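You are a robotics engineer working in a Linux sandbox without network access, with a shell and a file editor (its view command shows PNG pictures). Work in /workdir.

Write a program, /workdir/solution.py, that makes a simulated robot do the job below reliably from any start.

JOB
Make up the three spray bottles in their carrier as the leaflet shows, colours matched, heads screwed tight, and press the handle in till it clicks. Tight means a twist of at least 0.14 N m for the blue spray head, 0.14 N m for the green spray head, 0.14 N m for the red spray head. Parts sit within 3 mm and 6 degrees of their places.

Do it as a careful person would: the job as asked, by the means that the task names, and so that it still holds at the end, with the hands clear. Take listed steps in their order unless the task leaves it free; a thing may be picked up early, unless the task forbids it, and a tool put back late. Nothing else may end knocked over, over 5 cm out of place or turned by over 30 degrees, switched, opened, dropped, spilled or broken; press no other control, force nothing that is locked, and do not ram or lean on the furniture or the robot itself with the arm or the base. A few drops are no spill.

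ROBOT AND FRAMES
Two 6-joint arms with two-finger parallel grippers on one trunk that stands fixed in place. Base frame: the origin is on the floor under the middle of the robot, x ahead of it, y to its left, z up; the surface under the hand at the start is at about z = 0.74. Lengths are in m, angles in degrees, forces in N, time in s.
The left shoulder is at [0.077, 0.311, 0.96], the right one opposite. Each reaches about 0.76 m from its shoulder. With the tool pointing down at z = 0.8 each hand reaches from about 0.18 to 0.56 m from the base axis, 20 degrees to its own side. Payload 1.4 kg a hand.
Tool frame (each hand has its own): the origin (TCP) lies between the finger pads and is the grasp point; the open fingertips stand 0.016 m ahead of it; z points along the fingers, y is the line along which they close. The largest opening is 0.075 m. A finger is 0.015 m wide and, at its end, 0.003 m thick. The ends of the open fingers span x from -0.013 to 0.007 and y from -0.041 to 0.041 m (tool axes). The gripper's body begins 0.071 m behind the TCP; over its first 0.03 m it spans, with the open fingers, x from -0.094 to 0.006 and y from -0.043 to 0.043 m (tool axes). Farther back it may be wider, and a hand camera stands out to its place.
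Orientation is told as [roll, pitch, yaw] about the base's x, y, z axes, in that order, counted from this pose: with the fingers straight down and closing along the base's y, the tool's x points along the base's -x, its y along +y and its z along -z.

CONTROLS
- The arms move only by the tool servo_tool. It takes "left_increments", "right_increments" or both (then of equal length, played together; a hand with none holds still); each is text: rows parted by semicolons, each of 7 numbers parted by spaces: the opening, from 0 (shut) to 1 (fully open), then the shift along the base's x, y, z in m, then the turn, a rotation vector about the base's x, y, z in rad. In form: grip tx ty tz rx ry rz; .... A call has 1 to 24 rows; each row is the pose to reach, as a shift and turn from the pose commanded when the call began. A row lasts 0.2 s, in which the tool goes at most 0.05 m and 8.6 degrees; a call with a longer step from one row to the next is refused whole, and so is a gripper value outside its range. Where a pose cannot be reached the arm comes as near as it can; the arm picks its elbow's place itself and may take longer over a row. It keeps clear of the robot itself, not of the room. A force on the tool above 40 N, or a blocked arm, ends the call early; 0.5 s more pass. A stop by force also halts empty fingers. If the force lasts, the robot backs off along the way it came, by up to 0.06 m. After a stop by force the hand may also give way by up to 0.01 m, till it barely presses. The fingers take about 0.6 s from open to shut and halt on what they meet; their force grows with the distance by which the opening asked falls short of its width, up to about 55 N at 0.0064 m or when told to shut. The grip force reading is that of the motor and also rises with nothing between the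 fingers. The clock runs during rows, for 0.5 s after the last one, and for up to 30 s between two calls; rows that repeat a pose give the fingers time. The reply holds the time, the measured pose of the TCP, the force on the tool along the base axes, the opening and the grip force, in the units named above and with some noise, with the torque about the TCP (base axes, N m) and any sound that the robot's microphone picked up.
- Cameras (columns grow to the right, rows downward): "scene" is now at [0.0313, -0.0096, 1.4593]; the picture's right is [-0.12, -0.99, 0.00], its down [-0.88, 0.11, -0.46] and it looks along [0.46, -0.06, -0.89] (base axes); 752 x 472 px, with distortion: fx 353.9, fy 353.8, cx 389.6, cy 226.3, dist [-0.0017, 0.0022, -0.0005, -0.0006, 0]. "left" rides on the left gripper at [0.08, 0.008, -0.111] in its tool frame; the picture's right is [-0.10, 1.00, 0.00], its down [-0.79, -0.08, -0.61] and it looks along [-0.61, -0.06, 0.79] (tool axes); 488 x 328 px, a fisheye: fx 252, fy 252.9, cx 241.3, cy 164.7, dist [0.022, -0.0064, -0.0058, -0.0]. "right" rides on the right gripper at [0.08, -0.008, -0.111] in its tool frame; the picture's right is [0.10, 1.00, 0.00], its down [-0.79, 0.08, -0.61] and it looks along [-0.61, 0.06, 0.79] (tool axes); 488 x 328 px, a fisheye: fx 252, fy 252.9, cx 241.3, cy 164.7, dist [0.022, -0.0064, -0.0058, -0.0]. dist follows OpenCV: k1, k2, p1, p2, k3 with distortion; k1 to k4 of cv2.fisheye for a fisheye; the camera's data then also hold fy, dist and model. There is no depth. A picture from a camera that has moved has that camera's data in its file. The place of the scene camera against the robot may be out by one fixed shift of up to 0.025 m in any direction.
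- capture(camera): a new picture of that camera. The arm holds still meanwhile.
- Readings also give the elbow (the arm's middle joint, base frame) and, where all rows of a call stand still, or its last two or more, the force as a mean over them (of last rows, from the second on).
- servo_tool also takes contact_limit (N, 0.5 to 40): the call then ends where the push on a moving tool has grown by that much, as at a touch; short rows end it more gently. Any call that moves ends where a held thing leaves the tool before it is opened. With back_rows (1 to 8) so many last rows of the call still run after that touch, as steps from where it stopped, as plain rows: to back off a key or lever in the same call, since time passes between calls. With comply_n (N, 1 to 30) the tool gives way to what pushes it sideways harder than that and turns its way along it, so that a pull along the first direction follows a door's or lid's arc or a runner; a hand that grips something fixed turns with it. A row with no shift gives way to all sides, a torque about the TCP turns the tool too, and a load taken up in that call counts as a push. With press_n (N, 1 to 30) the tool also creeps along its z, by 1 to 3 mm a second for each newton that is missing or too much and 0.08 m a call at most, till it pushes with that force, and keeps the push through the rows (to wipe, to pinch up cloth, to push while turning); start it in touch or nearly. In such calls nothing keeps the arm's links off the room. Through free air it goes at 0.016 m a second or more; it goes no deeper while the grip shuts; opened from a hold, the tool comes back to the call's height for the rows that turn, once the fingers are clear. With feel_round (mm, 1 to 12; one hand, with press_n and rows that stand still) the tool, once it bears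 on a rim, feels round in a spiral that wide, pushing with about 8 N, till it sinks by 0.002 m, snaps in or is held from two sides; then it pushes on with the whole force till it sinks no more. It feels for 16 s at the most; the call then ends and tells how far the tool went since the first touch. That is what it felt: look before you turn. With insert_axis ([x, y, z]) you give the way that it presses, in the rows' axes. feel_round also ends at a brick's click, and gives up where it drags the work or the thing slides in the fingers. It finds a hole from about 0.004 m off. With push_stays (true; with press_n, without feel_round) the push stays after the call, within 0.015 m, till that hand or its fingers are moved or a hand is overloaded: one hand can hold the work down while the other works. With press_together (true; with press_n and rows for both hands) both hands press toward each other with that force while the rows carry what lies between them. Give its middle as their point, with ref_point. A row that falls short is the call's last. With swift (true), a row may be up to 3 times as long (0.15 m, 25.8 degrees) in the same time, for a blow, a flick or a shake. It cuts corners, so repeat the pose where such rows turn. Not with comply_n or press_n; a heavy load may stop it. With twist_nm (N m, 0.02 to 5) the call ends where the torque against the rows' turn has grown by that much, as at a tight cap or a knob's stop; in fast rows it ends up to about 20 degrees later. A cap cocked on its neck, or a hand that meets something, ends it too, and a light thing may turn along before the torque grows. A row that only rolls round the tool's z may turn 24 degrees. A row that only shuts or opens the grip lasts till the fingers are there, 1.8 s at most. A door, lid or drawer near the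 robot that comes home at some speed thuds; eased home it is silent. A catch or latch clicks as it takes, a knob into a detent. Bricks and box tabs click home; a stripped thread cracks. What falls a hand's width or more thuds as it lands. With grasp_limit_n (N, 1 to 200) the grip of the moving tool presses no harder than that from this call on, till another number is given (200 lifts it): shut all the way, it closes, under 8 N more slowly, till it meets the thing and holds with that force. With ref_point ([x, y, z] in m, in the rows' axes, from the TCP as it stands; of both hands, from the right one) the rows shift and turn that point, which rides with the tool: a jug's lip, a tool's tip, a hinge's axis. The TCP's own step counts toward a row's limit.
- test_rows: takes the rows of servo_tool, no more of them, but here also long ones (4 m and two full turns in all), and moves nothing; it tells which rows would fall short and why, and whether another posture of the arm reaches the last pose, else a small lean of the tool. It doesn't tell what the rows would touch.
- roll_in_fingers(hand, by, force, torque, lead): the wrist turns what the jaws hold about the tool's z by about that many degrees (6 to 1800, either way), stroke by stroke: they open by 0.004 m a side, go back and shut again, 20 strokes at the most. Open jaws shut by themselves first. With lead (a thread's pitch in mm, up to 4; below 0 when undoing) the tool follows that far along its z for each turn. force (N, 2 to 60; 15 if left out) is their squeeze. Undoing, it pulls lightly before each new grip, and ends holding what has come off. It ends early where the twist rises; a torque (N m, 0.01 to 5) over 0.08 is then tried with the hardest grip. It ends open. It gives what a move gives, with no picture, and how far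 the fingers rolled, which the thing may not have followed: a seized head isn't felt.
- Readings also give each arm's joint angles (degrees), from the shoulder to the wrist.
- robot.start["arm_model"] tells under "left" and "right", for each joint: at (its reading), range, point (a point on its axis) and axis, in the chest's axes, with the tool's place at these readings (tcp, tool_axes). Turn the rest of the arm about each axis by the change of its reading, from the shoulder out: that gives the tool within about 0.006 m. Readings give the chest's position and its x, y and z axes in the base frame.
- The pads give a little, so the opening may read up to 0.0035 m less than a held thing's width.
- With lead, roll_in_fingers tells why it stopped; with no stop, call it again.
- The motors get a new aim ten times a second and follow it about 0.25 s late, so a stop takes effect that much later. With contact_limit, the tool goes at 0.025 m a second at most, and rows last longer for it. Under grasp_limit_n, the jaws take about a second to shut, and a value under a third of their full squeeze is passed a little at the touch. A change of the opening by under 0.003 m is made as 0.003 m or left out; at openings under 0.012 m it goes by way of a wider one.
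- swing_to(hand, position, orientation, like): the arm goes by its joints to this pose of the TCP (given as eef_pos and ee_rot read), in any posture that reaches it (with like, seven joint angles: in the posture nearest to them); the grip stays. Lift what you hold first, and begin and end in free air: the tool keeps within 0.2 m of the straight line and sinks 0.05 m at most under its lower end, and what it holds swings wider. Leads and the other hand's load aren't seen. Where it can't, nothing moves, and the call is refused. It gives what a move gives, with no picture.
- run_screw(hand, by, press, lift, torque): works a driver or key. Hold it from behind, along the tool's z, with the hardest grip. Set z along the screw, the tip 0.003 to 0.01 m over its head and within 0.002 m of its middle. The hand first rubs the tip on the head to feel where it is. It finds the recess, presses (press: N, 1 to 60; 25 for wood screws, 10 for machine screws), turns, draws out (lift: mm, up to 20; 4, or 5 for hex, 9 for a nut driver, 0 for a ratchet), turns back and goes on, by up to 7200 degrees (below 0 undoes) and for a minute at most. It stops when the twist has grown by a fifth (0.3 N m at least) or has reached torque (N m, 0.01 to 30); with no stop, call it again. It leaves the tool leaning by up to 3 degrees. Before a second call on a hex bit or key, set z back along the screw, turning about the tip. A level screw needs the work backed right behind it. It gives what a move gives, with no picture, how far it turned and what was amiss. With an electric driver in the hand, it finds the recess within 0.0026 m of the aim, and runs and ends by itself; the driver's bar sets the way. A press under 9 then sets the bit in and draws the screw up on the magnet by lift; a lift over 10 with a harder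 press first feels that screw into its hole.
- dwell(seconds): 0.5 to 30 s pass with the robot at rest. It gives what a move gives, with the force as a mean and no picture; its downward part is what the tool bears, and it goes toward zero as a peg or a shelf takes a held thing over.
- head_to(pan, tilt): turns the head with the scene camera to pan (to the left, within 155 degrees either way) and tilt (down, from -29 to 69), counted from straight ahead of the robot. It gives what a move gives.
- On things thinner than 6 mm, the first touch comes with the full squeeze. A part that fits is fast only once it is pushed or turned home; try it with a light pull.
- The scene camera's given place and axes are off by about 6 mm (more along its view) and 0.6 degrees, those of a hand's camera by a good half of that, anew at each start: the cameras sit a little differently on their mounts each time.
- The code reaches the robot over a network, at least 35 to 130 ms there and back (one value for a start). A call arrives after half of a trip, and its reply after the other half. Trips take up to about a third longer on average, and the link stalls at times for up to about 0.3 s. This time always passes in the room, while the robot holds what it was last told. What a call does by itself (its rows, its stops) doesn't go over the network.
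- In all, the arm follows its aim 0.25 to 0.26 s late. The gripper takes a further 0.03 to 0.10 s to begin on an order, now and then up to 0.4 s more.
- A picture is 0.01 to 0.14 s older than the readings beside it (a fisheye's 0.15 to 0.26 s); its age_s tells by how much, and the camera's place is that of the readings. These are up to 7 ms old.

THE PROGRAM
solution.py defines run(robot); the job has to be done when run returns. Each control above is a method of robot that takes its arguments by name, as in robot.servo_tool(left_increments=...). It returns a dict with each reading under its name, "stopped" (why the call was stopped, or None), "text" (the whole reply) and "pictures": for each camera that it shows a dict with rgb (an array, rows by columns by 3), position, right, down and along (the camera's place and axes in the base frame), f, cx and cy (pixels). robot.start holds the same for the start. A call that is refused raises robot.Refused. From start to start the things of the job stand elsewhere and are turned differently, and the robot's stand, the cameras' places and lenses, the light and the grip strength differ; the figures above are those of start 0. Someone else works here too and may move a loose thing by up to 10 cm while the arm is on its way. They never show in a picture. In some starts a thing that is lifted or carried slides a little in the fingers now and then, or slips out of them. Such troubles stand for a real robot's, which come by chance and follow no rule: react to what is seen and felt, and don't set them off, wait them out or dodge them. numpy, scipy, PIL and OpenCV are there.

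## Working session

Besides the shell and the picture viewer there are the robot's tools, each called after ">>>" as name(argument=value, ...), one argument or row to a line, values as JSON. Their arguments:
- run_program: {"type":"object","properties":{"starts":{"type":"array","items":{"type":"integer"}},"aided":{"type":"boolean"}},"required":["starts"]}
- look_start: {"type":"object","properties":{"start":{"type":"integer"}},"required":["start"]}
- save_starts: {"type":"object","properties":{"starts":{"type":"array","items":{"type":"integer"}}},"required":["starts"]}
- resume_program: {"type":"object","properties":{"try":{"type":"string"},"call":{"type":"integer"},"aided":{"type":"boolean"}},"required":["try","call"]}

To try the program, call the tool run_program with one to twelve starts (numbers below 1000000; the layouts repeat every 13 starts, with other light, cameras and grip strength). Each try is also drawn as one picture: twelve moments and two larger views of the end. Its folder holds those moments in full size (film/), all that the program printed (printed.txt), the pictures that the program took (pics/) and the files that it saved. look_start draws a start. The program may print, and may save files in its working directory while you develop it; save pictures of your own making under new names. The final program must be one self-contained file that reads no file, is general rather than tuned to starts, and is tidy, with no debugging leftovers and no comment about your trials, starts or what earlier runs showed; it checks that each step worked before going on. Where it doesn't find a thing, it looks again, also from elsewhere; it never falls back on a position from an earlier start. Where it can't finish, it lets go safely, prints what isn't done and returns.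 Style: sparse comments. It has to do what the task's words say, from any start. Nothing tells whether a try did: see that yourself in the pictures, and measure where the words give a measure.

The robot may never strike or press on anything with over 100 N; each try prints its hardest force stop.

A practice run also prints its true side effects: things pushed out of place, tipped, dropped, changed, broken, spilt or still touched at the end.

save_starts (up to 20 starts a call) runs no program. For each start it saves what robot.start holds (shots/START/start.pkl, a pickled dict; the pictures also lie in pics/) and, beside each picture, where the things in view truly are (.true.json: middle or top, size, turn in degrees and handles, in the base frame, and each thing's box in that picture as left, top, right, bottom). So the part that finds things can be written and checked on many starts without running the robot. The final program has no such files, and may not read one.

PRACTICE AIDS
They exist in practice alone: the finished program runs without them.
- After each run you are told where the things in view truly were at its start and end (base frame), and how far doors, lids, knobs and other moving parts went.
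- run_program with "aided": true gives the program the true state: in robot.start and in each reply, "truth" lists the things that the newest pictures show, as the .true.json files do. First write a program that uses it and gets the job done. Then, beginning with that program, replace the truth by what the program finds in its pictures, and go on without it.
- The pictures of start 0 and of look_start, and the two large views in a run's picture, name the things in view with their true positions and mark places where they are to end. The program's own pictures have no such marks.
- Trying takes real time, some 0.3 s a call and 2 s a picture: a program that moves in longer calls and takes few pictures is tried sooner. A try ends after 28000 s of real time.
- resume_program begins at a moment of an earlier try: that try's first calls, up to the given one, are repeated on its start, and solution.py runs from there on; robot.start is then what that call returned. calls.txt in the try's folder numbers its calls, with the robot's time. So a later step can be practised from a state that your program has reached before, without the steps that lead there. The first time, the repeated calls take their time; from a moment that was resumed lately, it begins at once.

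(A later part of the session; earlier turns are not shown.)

```bash
cd /workdir/dev/src; cat 55_grasps.py 60_cell.py
```

```text
# ---------------------------------------------------------------- grasps, hand-overs and regrasps

APPROACH = shift(z=[0, -.015, -.03, -.05])
SPINS = rz(np.arange(0, 360, 10))
LIFTS = {'bottle': .05, 'ring': .04, 'tube': .06, 'head': .04, 'handle': .045}
HAND_OVER_COST, PUT_DOWN_COST = 3.0, 3.5
# The poses in which a part may be put down on the way.
STATIONS = {'bottle': SPINS, 'ring': np.r_[SPINS, SPINS @ OTHER_FACE],
            'head': np.concatenate([shift(z=z) @ SPINS[::3] @ rx(roll) for z, roll in ((0, 0), (.017, 98), (.017, -98))])}


def pinch(x, z, tilt, depth):
    """The tool across y at a point of a part (mm), which lies depth mm ahead of the TCP."""
    return shift(x * MM, 0, z * MM) @ ry(-tilt) @ DOWN @ shift(z=-depth * MM)


def rim_pinch(floor, tilt):
    """A pinch on a low round rim, with the fingertips' lowest corner at floor."""
    return pinch(0, floor + 7 * abs(math.cos(tilt * DEG)) + 7 * abs(math.sin(tilt * DEG)), tilt, 9)


# Each grasp: the tool's pose on the part, the width, the gap for each finger, a cost, and whether it will do for fitting.
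def bottle_grasps():
    for tilt in range(-130, 131, 10):
        yield pinch(0, 121, tilt, 4), 25, 8, abs(tilt) / 150, True
    for z, tilt in product((40, 74), (*range(45, 136, 15), *range(-135, -44, 15))):
        yield pinch(0, z, tilt, 0), 52, 8, .8 + abs(abs(tilt) - 90) / 150, True


def ring_grasps():
    for face in (np.eye(4), OTHER_FACE):
        for tilt in range(-80, 81, 10):
            yield face @ rim_pinch(2.5, tilt), 39, 6, abs(tilt) / 100, True
        for side, roll, tilt in product((-1, 1), (-10, 0, 10), range(-40, 41, 10)):
            wall = shift(0, side * .0165, .005) @ rx(roll) @ shift(z=-.005)
            yield face @ wall @ rim_pinch(3 + abs(roll) / 8, tilt), 7, 5.5, .5 + abs(roll) / 20, False


def tube_grasps():
    for tilt in range(-80, 81, 10):
        yield rim_pinch(126.5, tilt), 12, 9, abs(tilt) / 150, True
    for z, tilt in product((65, 100), (*range(45, 136, 15), *range(-135, -44, 15))):
        yield pinch(0, z, tilt, 12), 6, 9, .5 + abs(abs(tilt) - 90) / 150, False


def head_grasps():
    for flip, tilt in product((0, 180), range(-120, 121, 10)):
        yield shift(-.005) @ rz(flip) @ pinch(0, 53, tilt, 4), 24, 8, abs(tilt) / 200, True
    for spin, tilt in product(SPINS, range(-135, 136, 15)):
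        yield spin @ rim_pinch(3, tilt), 33, 5.5, .3, True
    for roll, tilt in product((-90, 90), range(-180, 180, 10)):
        yield shift(.045, 0, .055) @ rx(roll) @ pinch(0, 0, tilt, 9), 17, 6, 2, False
        yield shift(z=.0328) @ rx(roll) @ pinch(0, 0, tilt, 7), 66, 4.5, 2.5, False


def handle_grasps():
    for flip, x, roll, tilt in product((0, 180), (0, -22, 22), range(-90, 91, 15), range(-90, 91, 15)):
        cost = (abs(roll) + abs(tilt)) / 200 + abs(x) / 20
        yield rz(flip) @ shift(z=.21) @ rx(roll) @ pinch(x, 0, tilt, 3), 21, 8, cost, True
    for spin, z, tilt in product(SPINS[::2], (120, 155, 183), (60, 75, 90, 105, -70, -90, -110)):
        yield spin @ pinch(0, z, tilt, 7), 14, 8, .6, True


class Grasps:
    """The ways to hold a kind of part."""

    def __init__(self, shape, options, round_part):
        poses, width, gap, cost, firm = map(np.array, zip(*options))
        width, opening = width * MM, (width + 2 * gap) * MM
        part = [Thing('part', 'part', shape, pose=np.eye(4))]
        free = clearance(moved(poses[:, None] @ APPROACH, hand_balls(opening)[:, None]), part).min(1)
        good = np.flatnonzero((free > .002) & (clearance(moved(poses, hand_balls(width)), part) > -.002))
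        self.spins = SPINS if round_part else SPINS[:1]
        self.poses = (self.spins @ poses[good, None]).reshape(-1, 4, 4)
        self.width, self.opening, self.cost, self.firm = (
            values[good].repeat(len(self.spins)) for values in (width, opening, cost + np.exp(-free / .002) * 2, firm))


GRASPS = {'bottle': Grasps(bottle_shape(RED), bottle_grasps(), True), 'ring': Grasps(ring_shape(RED), ring_grasps(), True),
          'tube': Grasps(TUBE, tube_grasps(), True), 'head': Grasps(head_shape(RED), head_grasps(), False),
          'handle': Grasps(HANDLE, handle_grasps(), False)}
NO_WAY = (np.inf, None)


def cheapest(cost, count):
    order = np.argsort(cost)[:count]
    return order[np.isfinite(cost[order])]


def best_of(*options):
    return min(options, key=lambda option: option[0])


class Plan:
    """Chooses hands and grasps that take a part along one of its entry paths (path, waypoint, 4, 4)."""

    def __init__(self, cell, thing, entries, tolls):
        self.cell, self.thing, self.entries, self.tolls = cell, thing, entries, tolls
        self.grasps, self.obstacles = GRASPS[thing.kind], cell.resting(thing)
        self.placing, self.onward_costs = {}, {}
        spins = len(self.grasps.spins)
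        for arm in cell.arms:
            costs = [(self.path_costs(arm, self.grasps.poses[i], i, entries) + tolls).min(initial=np.inf)
                     if self.grasps.firm[i] else np.inf for i in range(0, len(self.grasps.poses), spins)]
            self.placing[arm] = np.repeat(costs, spins)

    def path_costs(self, arm, grip, index, paths):
        tools = paths[:, ::-1] @ grip
        return rate(arm, np.concatenate([tools, tools[:, :1] @ APPROACH[2]], 1), self.grasps.opening[index], self.obstacles)

    def pick_costs(self, arm, pose, indices=slice(None)):
        tools = (pose @ self.grasps.poses[indices])[:, None]
        tools = np.concatenate([shift(z=LIFTS[self.thing.kind]) @ tools, tools @ APPROACH], 1)
        return rate(arm, tools, self.grasps.opening[indices], self.obstacles) + self.grasps.cost[indices]

    def pick(self):
        """The cheapest (cost, arm, grasp) to start with."""
        grasps = self.grasps
        costs = {arm: self.pick_costs(arm, self.thing.pose) + self.cell.grudges(self.thing, arm) for arm in self.cell.arms}
        best = best_of(*(((cost + self.placing[arm]).min(), arm, (cost + self.placing[arm]).argmin()) for arm, cost in costs.items()))
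        for _, (arm, cost) in product(range(4), costs.items()):
            index = cost.argmin()
            if cost[index] < np.inf:
                onward = self.onward(arm, grasps.poses[index], index, best[0] - cost[index])
                best = best_of(best, (cost[index] + onward[0], arm, index))
                alike = norm(grasps.poses[:, :3, 2] - grasps.poses[index, :3, 2]) < .45
                cost[alike & (grasps.width == grasps.width[index])] = np.inf
        return best

    def onward(self, arm, grip, index, limit=np.inf):
        """The cheapest (cost, action, details) for a part in a hand; dearer ways than limit are not sought."""
        best = NO_WAY
        if self.grasps.firm[index] and len(self.entries):
            cost = self.path_costs(arm, grip, index, self.entries) + self.tolls
            best = (cost.min(), 'insert', self.entries[cost.argmin()])
        if min(limit, best[0]) > HAND_OVER_COST + 1:
            best = best_of(best, self.hand_over(arm, grip, self.grasps.width[index]))
        if min(limit, best[0]) > PUT_DOWN_COST + 2 and self.thing.kind in STATIONS:
            best = best_of(best, self.put_down(arm, grip, index))
        return best

    def put_down(self, arm, grip, index):
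        places = apply(self.cell.bench, grid(np.arange(-.21, .03, .03), np.arange(-.33, .34, .03), [0]).T)
        room = clearance(np.c_[places + [0, 0, .01], np.zeros(len(places))][:, None],
                         [t for t in self.obstacles if t.name not in FLOORS], .11)
        cost = (.11 - room) * 10 + abs(norm((places - arm.base)[:, :2]) - .38) * 3
        cost[room < self.thing.shape.radius + .025] = np.inf
        best = NO_WAY
        for place in cheapest(cost, 9)[::4]:
            rests = shift(*places[place]) @ STATIONS[self.thing.kind]
            paths = shift(z=[.04, 0]) @ rests[:, None]
            costs = self.path_costs(arm, grip, index, paths) + cost[place] + PUT_DOWN_COST
            for i in cheapest(costs, 1 if len(self.grasps.spins) > 1 else 12):
                if costs[i] + 1 < best[0]:
                    if (arm, place, i) not in self.onward_costs:
                        self.onward_costs[arm, place, i] = self.direct_cost(rests[i])
                    best = best_of(best, (costs[i] + self.onward_costs[arm, place, i], 'put down', paths[i]))
        return best

    def direct_cost(self, pose):
        able = {arm: np.flatnonzero(np.isfinite(cost)) for arm, cost in self.placing.items()}
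        return min((self.pick_costs(arm, pose, some) + self.placing[arm][some]).min(initial=np.inf) for arm, some in able.items())

    def hands_apart(self, grip, width, indices):
        """Cost of taking the part by these grasps from a hand that holds it by grip."""
        grasps = self.grasps
        taking = moved(grasps.poses[indices, None] @ APPROACH[[0, 2]], hand_balls(grasps.opening[indices])[:, None])
        gap = separation(taking, moved(grip, hand_balls(width))).min(1)
        free = np.flatnonzero(gap > .003)
        leaving = moved(grip @ APPROACH[[0, 2]], hand_balls(width + .012)).reshape(-1, 4)
        holding = moved(grasps.poses[indices[free]], hand_balls(grasps.width[indices[free]]))
        gap[free] = np.minimum(gap[free], separation(holding, leaving))
        return np.where(gap > .003, 3 * np.exp(-np.maximum(gap, 0) / .005), np.inf)

    def hand_over(self, giver, grip, width):
        taker, grasps = self.cell.other(giver), self.grasps
        value = self.placing[taker] + grasps.cost + self.cell.grudges(self.thing, taker)
        indices = cheapest(value, 700)
        cost = value[indices] + self.hands_apart(grip, width, indices)
        indices, cost = indices[cheapest(cost, 150)], cost[cheapest(cost, 150)]
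        meetings, ease = self.meetings(giver)
        meeting, lot = np.zeros((len(indices), 3), int), np.zeros((len(indices), 3))
        for i, index in enumerate(indices):
            freedom = taker.freedom(taker.solve(meetings @ (inv(grip) @ grasps.poses[index])))
            total = np.where(freedom > 6, ease + 1.5 * np.exp(-np.maximum(freedom, 0) / 12), np.inf)
            meeting[i] = np.argsort(total)[[0, 3, 12]]
            lot[i] = cost[i] + total[meeting[i]] + HAND_OVER_COST
        best = NO_WAY
        for flat in cheapest(lot.ravel(), 60):
            if lot.flat[flat] < best[0]:
                index, tool = indices[flat // 3], meetings[meeting.flat[flat]]
                best = best_of(best, (lot.flat[flat] + self.meeting_cost(giver, tool, grip, width, index), 'hand over', tool, index))
        return best

    def meetings(self, giver):
        """Tool poses over the board, between the arms, in which the giver may offer a part."""
        places = grid((.3, .36, .42, .48), (-.07, 0, .07), (.9, .96, 1.02)).T
        room = clearance(np.c_[places, np.zeros(len(places))][:, None], self.obstacles, .12)
        short = np.maximum(-.22 - apply(inv(self.cell.bench), places)[:, 0], 0)
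        cost = (.12 - room) * 30 + short * 20 + places @ [4, 0, 4] + abs(places[:, 1]) * 3
        chosen = np.argsort(cost)[[0, 1, 3, 6]]
        which, yaw, tilt, roll = grid(chosen, range(-60, 61, 15), range(0, 106, 15), range(-105, 106, 15))
        place = places[which.astype(int)]
        tools = shift(*place.T) @ rz(bearing(place - giver.base) + yaw) @ ry(-tilt) @ DOWN @ rz(roll)
        freedom = giver.freedom(giver.solve(tools))
        good = freedom > 8
        return tools[good], 1.5 * np.exp(-freedom[good] / 12) + cost[which.astype(int)][good] - cost.min()

    def meeting_cost(self, giver, tool, grip, width, index):
        taker, opening = self.cell.other(giver), self.grasps.opening[index]
        leaving, taking = tool @ APPROACH, tool @ inv(grip) @ self.grasps.poses[index] @ APPROACH
        cost = rate(giver, leaving[None], width + .012, self.obstacles)[0] + rate(taker, taking[None], opening, self.obstacles)[0]
        if cost < np.inf:
            one, two = giver.balls(giver.solve(tool), width), taker.balls(taker.solve(taking[0]), opening)
            gap = min(separation(one[len(HAND):], two), separation(two[len(HAND):], one),
                      clearance(moved(tool @ inv(grip), skin_balls(self.thing)), self.obstacles))
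            cost += 0 if gap > .02 else np.inf
        return cost


# ---------------------------------------------------------------- moving and looking

PARK = np.array([-50, -20, 108, 68, 90, -20.])
HEAD_AIM = (0, 56)


def row_sizes(poses):
    """Each step between tool poses as a share of the longest step that a row may take."""
    turned = ((poses[1:, :3, :3] * poses[:-1, :3, :3]).sum((1, 2)) - 1) / 2
    return np.maximum(norm(np.diff(poses[:, :3, 3], axis=0)) / .05, np.arccos(np.clip(turned, -1, 1)) / (8.6 * DEG))


class Cell:
    """The robot and what it knows of the things round it."""

    def __init__(self, robot):
        self.robot = robot
        self.arms = [Arm(side, robot.start) for side in ('left', 'right')]
        self.things = [Thing('trunk', 'fixture', TRUNK, pose=np.eye(4))]
        self.scene_error = np.eye(4)
        self.heard = ''

    def other(self, arm):
        return self.arms[arm is self.arms[0]]

    def known(self, *skipped):
        return [t for t in self.things if t.pose is not None and t not in skipped]

    def holder(self, thing):
        return next((arm for arm in self.arms if arm.held is thing), None)

    def note(self, guess):
        guess.thing.move(guess.pose)
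        arm = self.holder(guess.thing)
        if arm:
            arm.hold = inv(arm.pose) @ guess.pose

    def resting(self, *skipped):
        return self.known(*skipped, *(arm.held for arm in self.arms))

    def call(self, name, **options):
        try:
            reply = getattr(self.robot, name)(**options)
        except self.robot.Refused as refusal:
            raise Trouble(f'{name} was refused: {refusal}')
        self.heard += str(reply.get('heard', ''))
        for arm in self.arms if 't' in reply else ():
            arm.update(reply)
            if arm.held:
                arm.held.pose = arm.pose @ arm.hold
        return reply

    def send(self, arm, aims, **options):
        """Plays joint aims (as readings), one a row. Returns why the arm stopped short, if it did."""
        aims = [arm.solve(arm.command, arm.base), *aims]
        sizes = row_sizes(arm.links(np.array(aims), arm.base)[5])
        aims = np.vstack([np.linspace(a, b, 2 + int(size * 1.03))[1:] for a, b, size in zip(aims, aims[1:], sizes)])
        poses = arm.links(aims, arm.base)[5]
        while len(poses):
            count = 24 if len(poses) <= 24 and row_sizes(poses).sum() < 19 else min(18, len(poses) - 6)
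            part, poses = poses[:count], poses[count:]
            turns = Rotation.from_matrix(part[:, :3, :3] @ arm.command[:3, :3].T).as_rotvec()
            rows = np.c_[np.full(len(part), min(1, arm.jaws / FULL_OPENING)), part[:, :3, 3] - arm.command[:3, 3], turns]
            text = '; '.join(' '.join(f'{value:.5f}' for value in row) for row in rows)
            reply = self.call('servo_tool', **{arm.side + '_increments': text}, **options)
            arm.command = part[-1]
            stop = reply['stopped'] or next((key for key in reply if 'out of reach' in key), None)
            if stop:
                arm.command = read_pose(reply, arm.side)
                return stop
        return None

    def follow(self, arm, path, pace=1.0, rest=2, push=None, **options):
        """Runs along a path of joint values, leading each joint by its friction and by the give under a push.

        push is a downward force (N) and the point of the tool that bears it."""
        path = np.vstack([np.linspace(a, b, 2 + int(travel(a, b) / 2))[:-1] for a, b in zip(path, path[1:])] + [path[-1]])
        effort = np.maximum(row_sizes(arm.tool(path)) / .87, abs(np.diff(path, axis=0)).max(1) / 12)
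        effort = np.r_[0, np.cumsum(effort + 1e-9)] / pace
        speeds = np.ones(1)
        while speeds.sum() < effort[-1]:
            rank = np.arange(len(speeds) + 1)
            speeds = np.minimum(1, np.minimum(.5 * (rank + 1), .3 * (len(rank) - rank)))
        marks = np.cumsum(speeds) / speeds.sum() * effort[-1]
        steps = np.array([np.interp(marks, effort, column) for column in path.T]).T
        aims, last = [], path[0]
        for q in steps:
            moving = abs(q - last) > .04
            way = np.where(moving, np.sign(q - last), arm.way)
            arm.lag, arm.way, last = arm.lag + FRICTION * (way - arm.way), way, np.where(moving, q, last)
            give = arm.levers(q, push[1])[:, 2] * push[0] * (1 / STIFFNESS + SAG) if push else 0
            aims.append(arm.readings_for(q) + arm.lag - give)
        stop = self.send(arm, aims + aims[-1:] * rest, **options)
        if stop:
            arm.lag, arm.way = np.zeros(6), np.zeros(6)
        elif rest and not push:
            arm.lag = np.clip(aims[-1] - arm.readings, -1.2, 1.2)
        return stop

    def gap_at(self, arm, q, opening, cap=.03):
        other = self.other(arm)
        balls, others = arm.balls(q, opening), other.balls(other.q, other.opening)
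        if arm.held:
            balls = np.concatenate([balls, moved(arm.tool(q) @ arm.hold, skin_balls(arm.held))], -2)
        gap = clearance(balls, self.known(arm.held), cap)
        near = (cdist(balls[:, ::5, :3].reshape(-1, 3), others[::4, :3]).reshape(len(q), -1) < .16).any(1)
        gap[near] = np.minimum(gap[near], separation(balls[near], others))
        return gap

    def route(self, arm, goal, width, margins=(.018, .007)):
        for margin in margins:
            path = find_route(arm, goal, lambda q: self.gap_at(arm, q, width, margin + .002), margin)
            if path is not None:
                return path
        return None

    def run_route(self, arm, path, opening, rest):
        if not arm.held:
            arm.jaws = opening
        arm.lag = FRICTION * arm.way
        stop = self.follow(arm, path, .8 if arm.held else 1, rest)
        if stop:
            raise Trouble(f'the {arm.side} arm stopped on its way: {stop}')

    def go(self, arm, goal, opening=FULL_OPENING, rest=4, **options):
        """Moves through free air to these joint values."""
        path = self.route(arm, goal, arm.opening if arm.held else max(opening, arm.opening), **options)
        if path is None:
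            raise Trouble(f'the {arm.side} arm has no free way')
        self.run_route(arm, path, opening, rest)

    def slide(self, arm, goal, pace=.3, **options):
        """Moves the tool in a straight line. Returns why it stopped short, if it did."""
        start = arm.pose
        change = twist_of(inv(start) @ goal)
        count = 2 + int(norm(change[:3]) / .01 + norm(change[3:]) / .06)
        path = arm.solve(np.array([start @ pose_of(change * part) for part in np.linspace(0, 1, count)]))
        if (arm.freedom(path[1:]) < min(-1.5, arm.freedom(path[0]))).any() or abs(np.diff(path, axis=0)).max() > 30:
            raise Trouble(f'the {arm.side} hand cannot reach that far')
        return self.follow(arm, path, pace, **options)

    def settle(self, arm, goal, point=None, tolerance=.0005):
        """Brings the tool to a pose, and with care a point (base frame) that is to ride with it."""
        point = goal[:3, 3] if point is None else point
        local = apply(inv(goal), point)
        for attempt in range(5):
            miss = point - apply(arm.pose, local)[0]
            turned = norm(twist_of(inv(arm.pose) @ goal)[3:]) / DEG
            if norm(miss) < tolerance and turned < .7:
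                break
            stop = self.slide(arm, goal if turned > .5 else shift(*miss) @ arm.pose)
            if stop:
                raise Trouble(f'the {arm.side} hand met something: {stop}')

    def set_jaws(self, arm, opening, force=None):
        arm.jaws = opening
        options = {} if force is None else {'grasp_limit_n': force}
        self.send(arm, [arm.solve(arm.command, arm.base)] * (4 if force else 2), **options)

    def park(self, *arms):
        for arm in arms:
            if travel(arm.q, PARK) > 8:
                self.go(arm, PARK, arm.jaws, rest=0)

    def snap(self, arm=None):
        """A view from a hand's camera, or from the scene camera."""
        name = arm.side if arm else 'scene'
        picture = self.call('capture', camera=name)['pictures'][name]
        balls = np.vstack([each.balls(each.q, each.opening) for each in self.arms])
        if arm:
            return View(picture, arm.pose @ arm.mount, HAND_VIEW_NOISE, balls)
        return View(picture, self.scene_error @ picture_pose(picture), SCENE_VIEW_NOISE, balls)

    def look(self, arm, points, seen=(), skipped=(), avoid=()):
        """The view of these points that adds most to the views seen; the arm keeps clear of the balls to avoid."""
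        middle, other = points.mean(0), self.other(arm)
        q = viewpoints(arm, middle, (.17, .22, .29, .38, .5))
        eyes = (arm.tool(q) @ arm.mount)[:, :3, 3]
        scene, balls = [(t.shape, t.pose) for t in self.known(*skipped)], other.balls(other.q, other.opening)
        share = np.mean([in_sight(point, eyes, scene, balls) for point in points], 0)
        known = 3 * np.eye(3) + sum(told(view.pose[:3, 3] - middle) for view in seen)
        cost = travel(q, arm.q) / 300 - np.log(np.linalg.det(known + told(eyes - middle) * share[:, None, None] ** 2))
        cost[share < .25] = np.inf
        width, failures = arm.opening if arm.held else FULL_OPENING, 0
        for some in np.array_split(cheapest(cost, 400), 20):
            some = some[self.gap_at(arm, q[some], width) > .022] if len(some) else some
            for goal in q[some]:
                if all(separation(arm.balls(goal, width), keep) > .025 for keep in avoid) and failures < 4:
                    path = self.route(arm, goal, width)
                    failures += path is None
                    if path is not None:
                        self.run_route(arm, path, FULL_OPENING, 4)
                        return self.snap(arm)
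        return None
```

```bash
cd /workdir/dev/src; cat 70_survey.py 80_handling.py
```

```text
# ---------------------------------------------------------------- finding things

def marks(thing, count=10):
    """Some points spread over a thing."""
    skin = thing.shape.skin
    return apply(thing.pose, skin[np.linspace(0, len(skin) - 1, count).astype(int)] * .8 + thing.shape.centre * .2)


class Survey(Cell):
    """Finds the bench, the carrier and the parts, and keeps track of them."""

    def __init__(self, robot):
        super().__init__(robot)
        self.bench = None
        self.carrier = Thing('carrier', 'carrier', CARRIER)
        self.bottles, self.heads, self.rings = (
            {colour: Thing(f'{word} {kind}', kind, build(colour), colour) for colour, word in COLOURS.items()}
            for kind, build in (('bottle', bottle_shape), ('head', head_shape), ('ring', ring_shape)))
        self.tubes = [Thing(f'dip tube {i + 1}', 'tube', TUBE) for i in range(3)]
        self.handle = Thing('handle', 'handle', HANDLE)
        self.coloured = [*self.bottles.values(), *self.heads.values(), *self.rings.values()]
        self.fixtures = [Thing(name, 'fixture', Shape(*pieces, step=6)) for name, pieces in FIXTURES.items()]
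        self.fixtures += [Thing(name, 'fixture', Shape((UNKNOWN, corners), step=500)) for name, corners in SURROUNDINGS.items()]
        self.things += [self.carrier, *self.coloured, *self.tubes, self.handle, *self.fixtures]

    def on_bench(self, place):
        depth, across, _ = apply(inv(self.bench), place)[0]
        return -.36 < depth < .27 and -.62 < across < .6 and (depth < .075 or abs(across - .03) > .2)

    def first_look(self):
        for arm in self.arms:
            stop = self.follow(arm, np.array([arm.q, np.r_[arm.q[0], PARK[1:4], arm.q[4:]], PARK]), rest=0)
            if stop:
                raise Trouble(f'the {arm.side} arm could not draw back: {stop}')
        for pan, tilt in (HEAD_AIM, (0, 48), (-15, 56), (15, 56), (0, 64)):
            self.call('head_to', pan=pan, tilt=tilt)
            self.call('dwell', seconds=.5)
            self.scene_error = np.eye(4)
            view = self.snap()
            guess = detect_carrier(self.carrier, view, [])
            if guess and guess.score > .6:
                level = shift(*guess.pose[:3, 3]) @ rz(bearing(guess.pose[:3, 0]))
                pose = fit([Guess(self.carrier, level, spread(30, (.01, .01, 5)))], [view], [], .01)[0].pose
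                self.scene_error = shift(z=BOARD_TOP - pose[2, 3])
                self.carrier.pose, view.pose = self.scene_error @ pose, self.scene_error @ view.pose
                if self.find_bench(view):
                    return view
        raise Trouble('the carrier and its bench were not found')

    def find_bench(self, view):
        guess = detect_bench(view, self.carrier)
        self.bench = shift(*guess.pose[:2, 3], BOARD_TOP) @ rz(bearing(guess.pose[:3, 0]))
        for fixture in self.fixtures:
            fixture.pose = self.bench
        for thing, place in zip(self.tubes + [self.handle], TUBE_PLACES + [HANDLE_PLACE]):
            thing.pose = self.bench @ place
        return guess.score > .5

    def calibrate_arms(self):
        """Learns how far the readings of each arm are off, from views of the carrier."""
        sightings, middle = [], self.carrier.pose[:3, 3] + [0, 0, .04]
        for arm in self.arms:
            q = viewpoints(arm, middle, (.24, .3, .38))
            q = q[self.gap_at(arm, q, FULL_OPENING, cap=.06) > .055]
            for goal in telling_views(arm, q, self.carrier.pose, 12):
                self.go(arm, goal, margins=(.05, .035))
                view = self.snap(arm)
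                guess = detect_carrier(self.carrier, view, self.known())
                if guess and guess.score > .6:
                    sightings.append((arm, arm.readings, view.pose, guess))
            self.go(arm, PARK, rest=0, margins=(.05, .035))
        misses, self.carrier.pose = calibrate(sightings, self.carrier.pose)
        return all(sum(miss < 8 for miss, seen in zip(misses, sightings) if seen[0] is arm) >= 8 for arm in self.arms)

    def align_scene(self):
        view = self.snap()
        guess = detect_carrier(self.carrier, view, [])
        if not guess or guess.score < .6:
            return False
        frame = self.carrier.pose @ shift(z=.04)
        level = shift(*guess.pose[:3, 3]) @ rz(bearing(guess.pose[:3, 0]))
        pose = fit([Guess(self.carrier, level, spread(30, (.01, .01, 5)))], [view], [], .01)[0].pose
        change = self.carrier.pose @ inv(pose)
        if norm(apply(change, frame[:3, 3])[0] - frame[:3, 3]) > .03:
            return False
        self.scene_error, view.pose = change @ self.scene_error, change @ view.pose
        self.find_bench(view)
        self.scan(view)
        return True

    def outline(self, thing, view):
        return Outline(view, thing.shape, thing.pose, [(t.shape, t.pose) for t in self.known(thing)])

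    def scan(self, view):
        """Follows the loose coloured parts in a view, and seeks those that are missing."""
        loose = [t for t in self.coloured if t.seat is None and not self.holder(t)]
        for thing in loose:
            if thing.pose is not None:
                outline = self.outline(thing, view)
                if outline.share > .5 and outline.match(.006)[0] < .35:
                    thing.pose = None
        for thing in loose:
            if thing.pose is None:
                guess = self.seek(thing, view)
                thing.pose = guess and guess.pose

    def seek(self, thing, view, allowed=None):
        others = self.resting(thing)
        for guess in detect(thing, view, self.known(), allowed or self.on_bench):
            solid = [t for t in others if t.name not in (*FLOORS, 'rack')]
            if guess.score > .45 and guess.support > 15 and clearance(moved(guess.pose, skin_balls(thing)), solid) > -.009:
                return guess
        return None

    def prepare(self):
        for _ in range(3):
            self.scan(self.first_look())
            if self.calibrate_arms() and self.align_scene():
                return
            for thing in self.things[1:]:
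                thing.pose = None
        raise Trouble('the arms could not be calibrated')

    def refresh(self):
        """Draws the arms back and follows up on whatever has been moved."""
        self.park(*self.arms)
        view = self.snap()
        if self.outline(self.carrier, view).match(.008)[0] < .45:
            self.track_carrier(view)
        self.scan(view)

    def track_carrier(self, view):
        carrier, found = self.carrier, []
        middle = carrier.centre
        for yaw in range(-60, 61, 10):
            pose = carrier.pose @ rz(yaw)
            riders = [(t.shape, pose @ inv(carrier.pose) @ t.pose) for t in carrier.riders]
            score, offset = Outline(view, CARRIER, pose, riders).match(.12)
            found.append((score, shift(*(on_level(view, view.pixels(middle[None])[0] + offset, middle[2]) - middle)) @ pose))
        old, guesses = carrier.pose, []
        for _, pose in sorted(found, key=lambda item: -item[0])[:4]:
            carrier.move(pose)
            guesses += fit([Guess(carrier, pose, spread((20, 20, 1), (.1, .1, 8)))], [view], self.known(), .012, (7, 5, 4, 3, 2, 2))
        best = max(guesses, key=lambda guess: guess.score)
        carrier.move(best.pose if best.score > .45 else old)

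    def nearest_arm(self, place):
        return min(self.arms, key=lambda arm: norm(place - arm.base))

    def resting_guess(self, thing, pose):
        sigma = RESTS[thing.kind][2] if thing.kind in RESTS else spread((8, 8, 2), (2, 2, 8))
        return Guess(thing, pose, sigma, shift(*apply(pose, thing.shape.centre)[0]))

    def search(self, thing):
        """Looks all over the bench for a part, with the hands' cameras."""
        for depth, across in sorted(product((-.15, .05), (-.42, -.2, 0, .2, .42)), key=lambda at: at[1] * (thing.kind != 'head' and -1 or 1)):
            place = apply(self.bench, np.array([depth, across, .03]))
            arm = self.nearest_arm(place[0])
            self.park(self.other(arm))
            view = self.look(arm, place + box((-.06, .06), (-.06, .06), (0,)))
            guess = view and self.seek(thing, view)
            if guess:
                return self.note(guess)
        raise Trouble(f'the {thing.name} was not found')

    def locate(self, thing):
        """Measures a resting part and its neighbours in two close views, which it returns."""
        if thing.pose is None:
            self.search(thing)
        centre, views = thing.centre, []
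        arm = self.nearest_arm(centre)
        self.park(self.other(arm))
        for _ in range(2):
            views += filter(None, [self.look(arm, marks(thing), views, [thing])])
        if not views:
            raise Trouble(f'the {thing.name} cannot be seen')
        poses = [thing.pose]
        if thing.kind in RESTS:
            poses += [g.pose for g in detect(thing, views[0], self.known(), lambda place: norm(place - centre) < .13)]
        if thing.kind == 'bottle':
            poses += [pose @ shift(z=.098) @ rx(180) for pose in poses[:2] if lean(pose) > 45]
        best = max((fit([self.resting_guess(thing, pose)], views, self.known(), .015, (7, 5, 4, 3, 2, 2))[0] for pose in poses),
                   key=lambda guess: guess.score)
        if best.score < .45:
            thing.pose = None
            raise Trouble(f'the {thing.name} is not where it was')
        self.note(best)
        for other in self.resting(thing):
            if other.kind in GRASPS and other.seat is None and norm(other.centre - centre) < .2:
                guess = fit([self.resting_guess(other, other.pose)], views, self.known(), .012)[0]
                if guess.score > .55 and guess.support > 60:
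                    self.note(guess)
        return views


# ---------------------------------------------------------------- taking and placing

GRIP_FORCES = {'bottle': 25, 'ring': 18, 'tube': 20, 'head': 40, 'handle': 45}
# For each kind: its seated height in the frame of what takes it; and over that, the heights at which it
# hovers, may first touch and is let go.
SEATS = {'bottle': (0, .052, .035, .0005), 'ring': (.105, .04, .028, .007), 'tube': (.011, .135, .122, .0015),
         'head': (.123, .037, .0125, -.001), 'handle': (.011, .045, .029, .004)}
PECKS = [(0, 0), *((radius * math.cos(a * DEG), radius * math.sin(a * DEG))
                   for radius, angles in ((1, (0, 120, 240, 60, 180, 300)), (1.8, (30, 150, 270, 90, 210, 330))) for a in angles)]


def seat_pose(thing, seat):
    return seat.pose @ (WELLS[thing.colour] if thing.kind == 'bottle' else shift(z=SEATS[thing.kind][0]))


def turned_like(place, pose):
    """The pose at a place, with the turn about z and the side up that another pose has."""
    local = inv(place) @ pose
    return place @ rz(bearing(local[:3, 0])) @ (np.eye(4) if local[2, 2] > 0 else OTHER_FACE)


class Handling(Survey):
    """Takes parts, passes them on and sets them in their places."""

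    def __init__(self, robot):
        super().__init__(robot)
        self.failed = []

    def grudges(self, thing, arm):
        """Extra cost of the grasps that are like those that have failed."""
        poses = GRASPS[thing.kind].poses
        return sum(2.0 * (norm(poses[:, :3, 2] - grip[:3, 2]) < .3) for was, by, grip in self.failed if was is thing and by is arm)

    def held_guess(self, arm, pitch=0):
        tool = arm.pose
        return Guess(arm.held, tool @ ry(pitch) @ arm.hold, spread((3, .6, 3), (3, 7, 3)), tool)

    def seat_guess(self, seat):
        sigma = spread((6, 6, 2), (.3, .3, 3)) if seat is self.carrier else spread((4, 4, 2), (1.5, 1.5, .5))
        return Guess(seat, seat.pose, sigma)

    def measure_hold(self, arm, views, seat=None):
        """Finds how a part sits in the fingers, and with it where its seat is."""
        best = None
        for pitch in (0, -18, 18, -40, 40):
            guesses = [self.held_guess(arm, pitch)] + ([self.seat_guess(seat)] if seat else [])
            fit(guesses, views, self.known(), .006 if best is None else .015, (7, 5, 4, 3, 2, 2, 2))
            if best is None or guesses[0].score > best[0].score + .03:
                best = guesses
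            if best[0].score > .65:
                break
        for guess in best:
            if guess.score < .35:
                raise Trouble(f'the {guess.thing.name} is not seen where it should be')
        for guess in best:
            self.note(guess)

    def confirm(self, arm, thing, views):
        """Looks once more at a part that the hand is about to take."""
        view = self.snap(arm)
        outline = self.outline(thing, view)
        if outline.share > .3 and outline.match(.007)[0] < .35:
            raise Trouble(f'the {thing.name} has moved')
        for earlier in views:
            earlier.noise = OTHER_VIEW_NOISE
        guess = fit([Guess(thing, thing.pose, spread(2.5, 1.5), shift(*thing.centre))], [view, *views], self.known(), .005)[0]
        self.note(guess)

    def close_in(self, arm, thing, index, views=(), force=None, upright=False):
        """Brings a hand round a part and shuts it."""
        grasps = GRASPS[thing.kind]

        def grip():
            return (turned_like(shift(*thing.pose[:3, 3]), thing.pose) if upright else thing.pose) @ grasps.poses[index]

        self.go(arm, arm.solve(grip() @ APPROACH[-1]), grasps.opening[index])
        self.confirm(arm, thing, views)
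        self.settle(arm, grip() @ APPROACH[-1], tolerance=.003)
        stop = self.slide(arm, grip(), contact_limit=9)
        if not stop:
            self.settle(arm, grip(), tolerance=.001)
            self.set_jaws(arm, 0, force or GRIP_FORCES[thing.kind])
        if stop or not -.005 < arm.opening - grasps.width[index] < .004:
            self.failed.append((thing, arm, grasps.poses[index]))
            self.let_go(arm, grasps.opening[index])
            raise Trouble(f'the {arm.side} hand did not get hold of the {thing.name}')
        giver = self.holder(thing)
        if giver:
            giver.held = None
        arm.held, arm.grasp = thing, index
        arm.hold = shift(y=-(inv(arm.pose) @ grip())[1, 3]) @ inv(arm.pose) @ grip() @ inv(grasps.poses[index])

    def let_go(self, arm, opening=None, back=.03):
        opening = opening or GRASPS[arm.held.kind].opening[arm.grasp]
        arm.held = None
        self.set_jaws(arm, opening)
        self.slide(arm, arm.pose @ shift(z=-back), .4, rest=3)

    def pick(self, arm, thing, index, views):
        self.park(self.other(arm))
        self.close_in(arm, thing, index, views)
        stop = self.slide(arm, shift(z=LIFTS[thing.kind]) @ arm.pose, rest=4)
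        if stop:
            raise Trouble(f'the {thing.name} could not be lifted: {stop}')
        self.measure_hold(arm, [self.snap(arm)])

    def observe(self, arm, points, count, skipped, avoid=()):
        """Views of a held part from its own hand and from the other one."""
        views = []
        for _ in range(count):
            views += filter(None, [self.look(self.other(arm), points, views, skipped, avoid)])
        for view in views:
            view.noise = OTHER_VIEW_NOISE
        return [self.snap(arm), *views]

    def hand_over(self, giver, tool, index):
        thing, taker, width = giver.held, self.other(giver), giver.opening
        self.park(taker)
        self.go(giver, giver.solve(tool))
        views = self.observe(giver, marks(thing), 1, [thing])
        self.measure_hold(giver, views)
        self.close_in(taker, thing, index, views)
        self.let_go(giver, width + .014, .05)
        self.park(giver)
        self.measure_hold(taker, [self.snap(taker)])

    def put_down(self, arm, path):
        self.park(self.other(arm))
        self.go(arm, arm.solve(path[0] @ inv(arm.hold)))
        self.measure_hold(arm, [self.snap(arm)])
        self.slide(arm, shift(z=.008) @ path[-1] @ inv(arm.hold))
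        self.slide(arm, shift(z=-.002) @ path[-1] @ inv(arm.hold), contact_limit=4)
        self.let_go(arm)

    def insert(self, arm, seat, path):
        """Lines a held part up over its seat and lowers it in."""
        thing = arm.held
        _, hover, touch, last = SEATS[thing.kind]

        def at(height, aside=(0, 0)):
            return turned_like(seat_pose(thing, seat) @ shift(*aside, height), path[-1])

        def height():
            return (inv(at(0)) @ thing.pose)[2, 3] * np.sign(path[-1][2, 2])

        def bring(pose, tolerance):
            self.settle(arm, pose @ inv(arm.hold), pose[:3, 3], tolerance)

        self.park(self.other(arm))
        self.go(arm, arm.solve(path[0] @ inv(arm.hold)))
        bring(at(hover), .002)
        tools = arm.solve(at(last) @ inv(arm.hold) @ APPROACH[[0, 2]])
        avoid = [arm.balls(q, arm.opening + .015) for q in tools if np.isfinite(q).all()]
        points = apply(at(0), box((-.008, .008), (-.008, .008), (touch + .003, hover + .006)))
        for _ in range(3):
            self.measure_hold(arm, self.observe(arm, points, 2, [thing, *seat.riders * (seat.kind == 'bottle')], avoid), seat)
            miss = twist_of(inv(at(hover)) @ thing.pose)
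            if norm(miss[:2]) < .006 and norm(miss[3:5]) < 4 * DEG:
                break
            bring(at(hover), .001)
        for peck in PECKS[:13 if thing.kind == 'handle' else 4]:
            aside = np.array(peck) * (.0008 if thing.kind == 'handle' else .0015)
            bring(at(touch + .004, aside), .0004)
            self.slide(arm, at(touch - .007, aside) @ inv(arm.hold), .15, contact_limit=6)
            if height() < touch - .0035:
                self.slide(arm, at(last) @ inv(arm.hold), .3, contact_limit=7)
                if height() < last + .005:
                    return
            self.slide(arm, at(touch + .006, aside) @ inv(arm.hold))
        bring(at(hover), .002)
        raise Trouble(f'the {thing.name} does not go in')

    def check_seated(self, thing, seat, views):
        """Whether a part that was let go sits in its place; if so it rides with its seat from now on."""
        place = turned_like(seat_pose(thing, seat), thing.pose)
        trials = [fit([Guess(thing, pose, spread(4, (5, 5, 5 if thing.kind in ('head', 'handle') else .5))), self.seat_guess(seat)],
                      views, self.known(), .004) for pose in (place, thing.pose)]
        guess, under = max(trials, key=lambda trial: trial[0].score)
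        if guess.score < .35:
            thing.pose = None
            return False
        if under.score > .45:
            self.note(under)
        self.note(guess)
        miss = twist_of(inv(turned_like(seat_pose(thing, seat), thing.pose)) @ thing.pose)
        if norm(miss[:2]) > .005 or abs(miss[2]) > .004 or norm(miss[3:5]) > 7 * DEG:
            return False
        thing.seat = seat
        seat.riders.append(thing)
        return True
```

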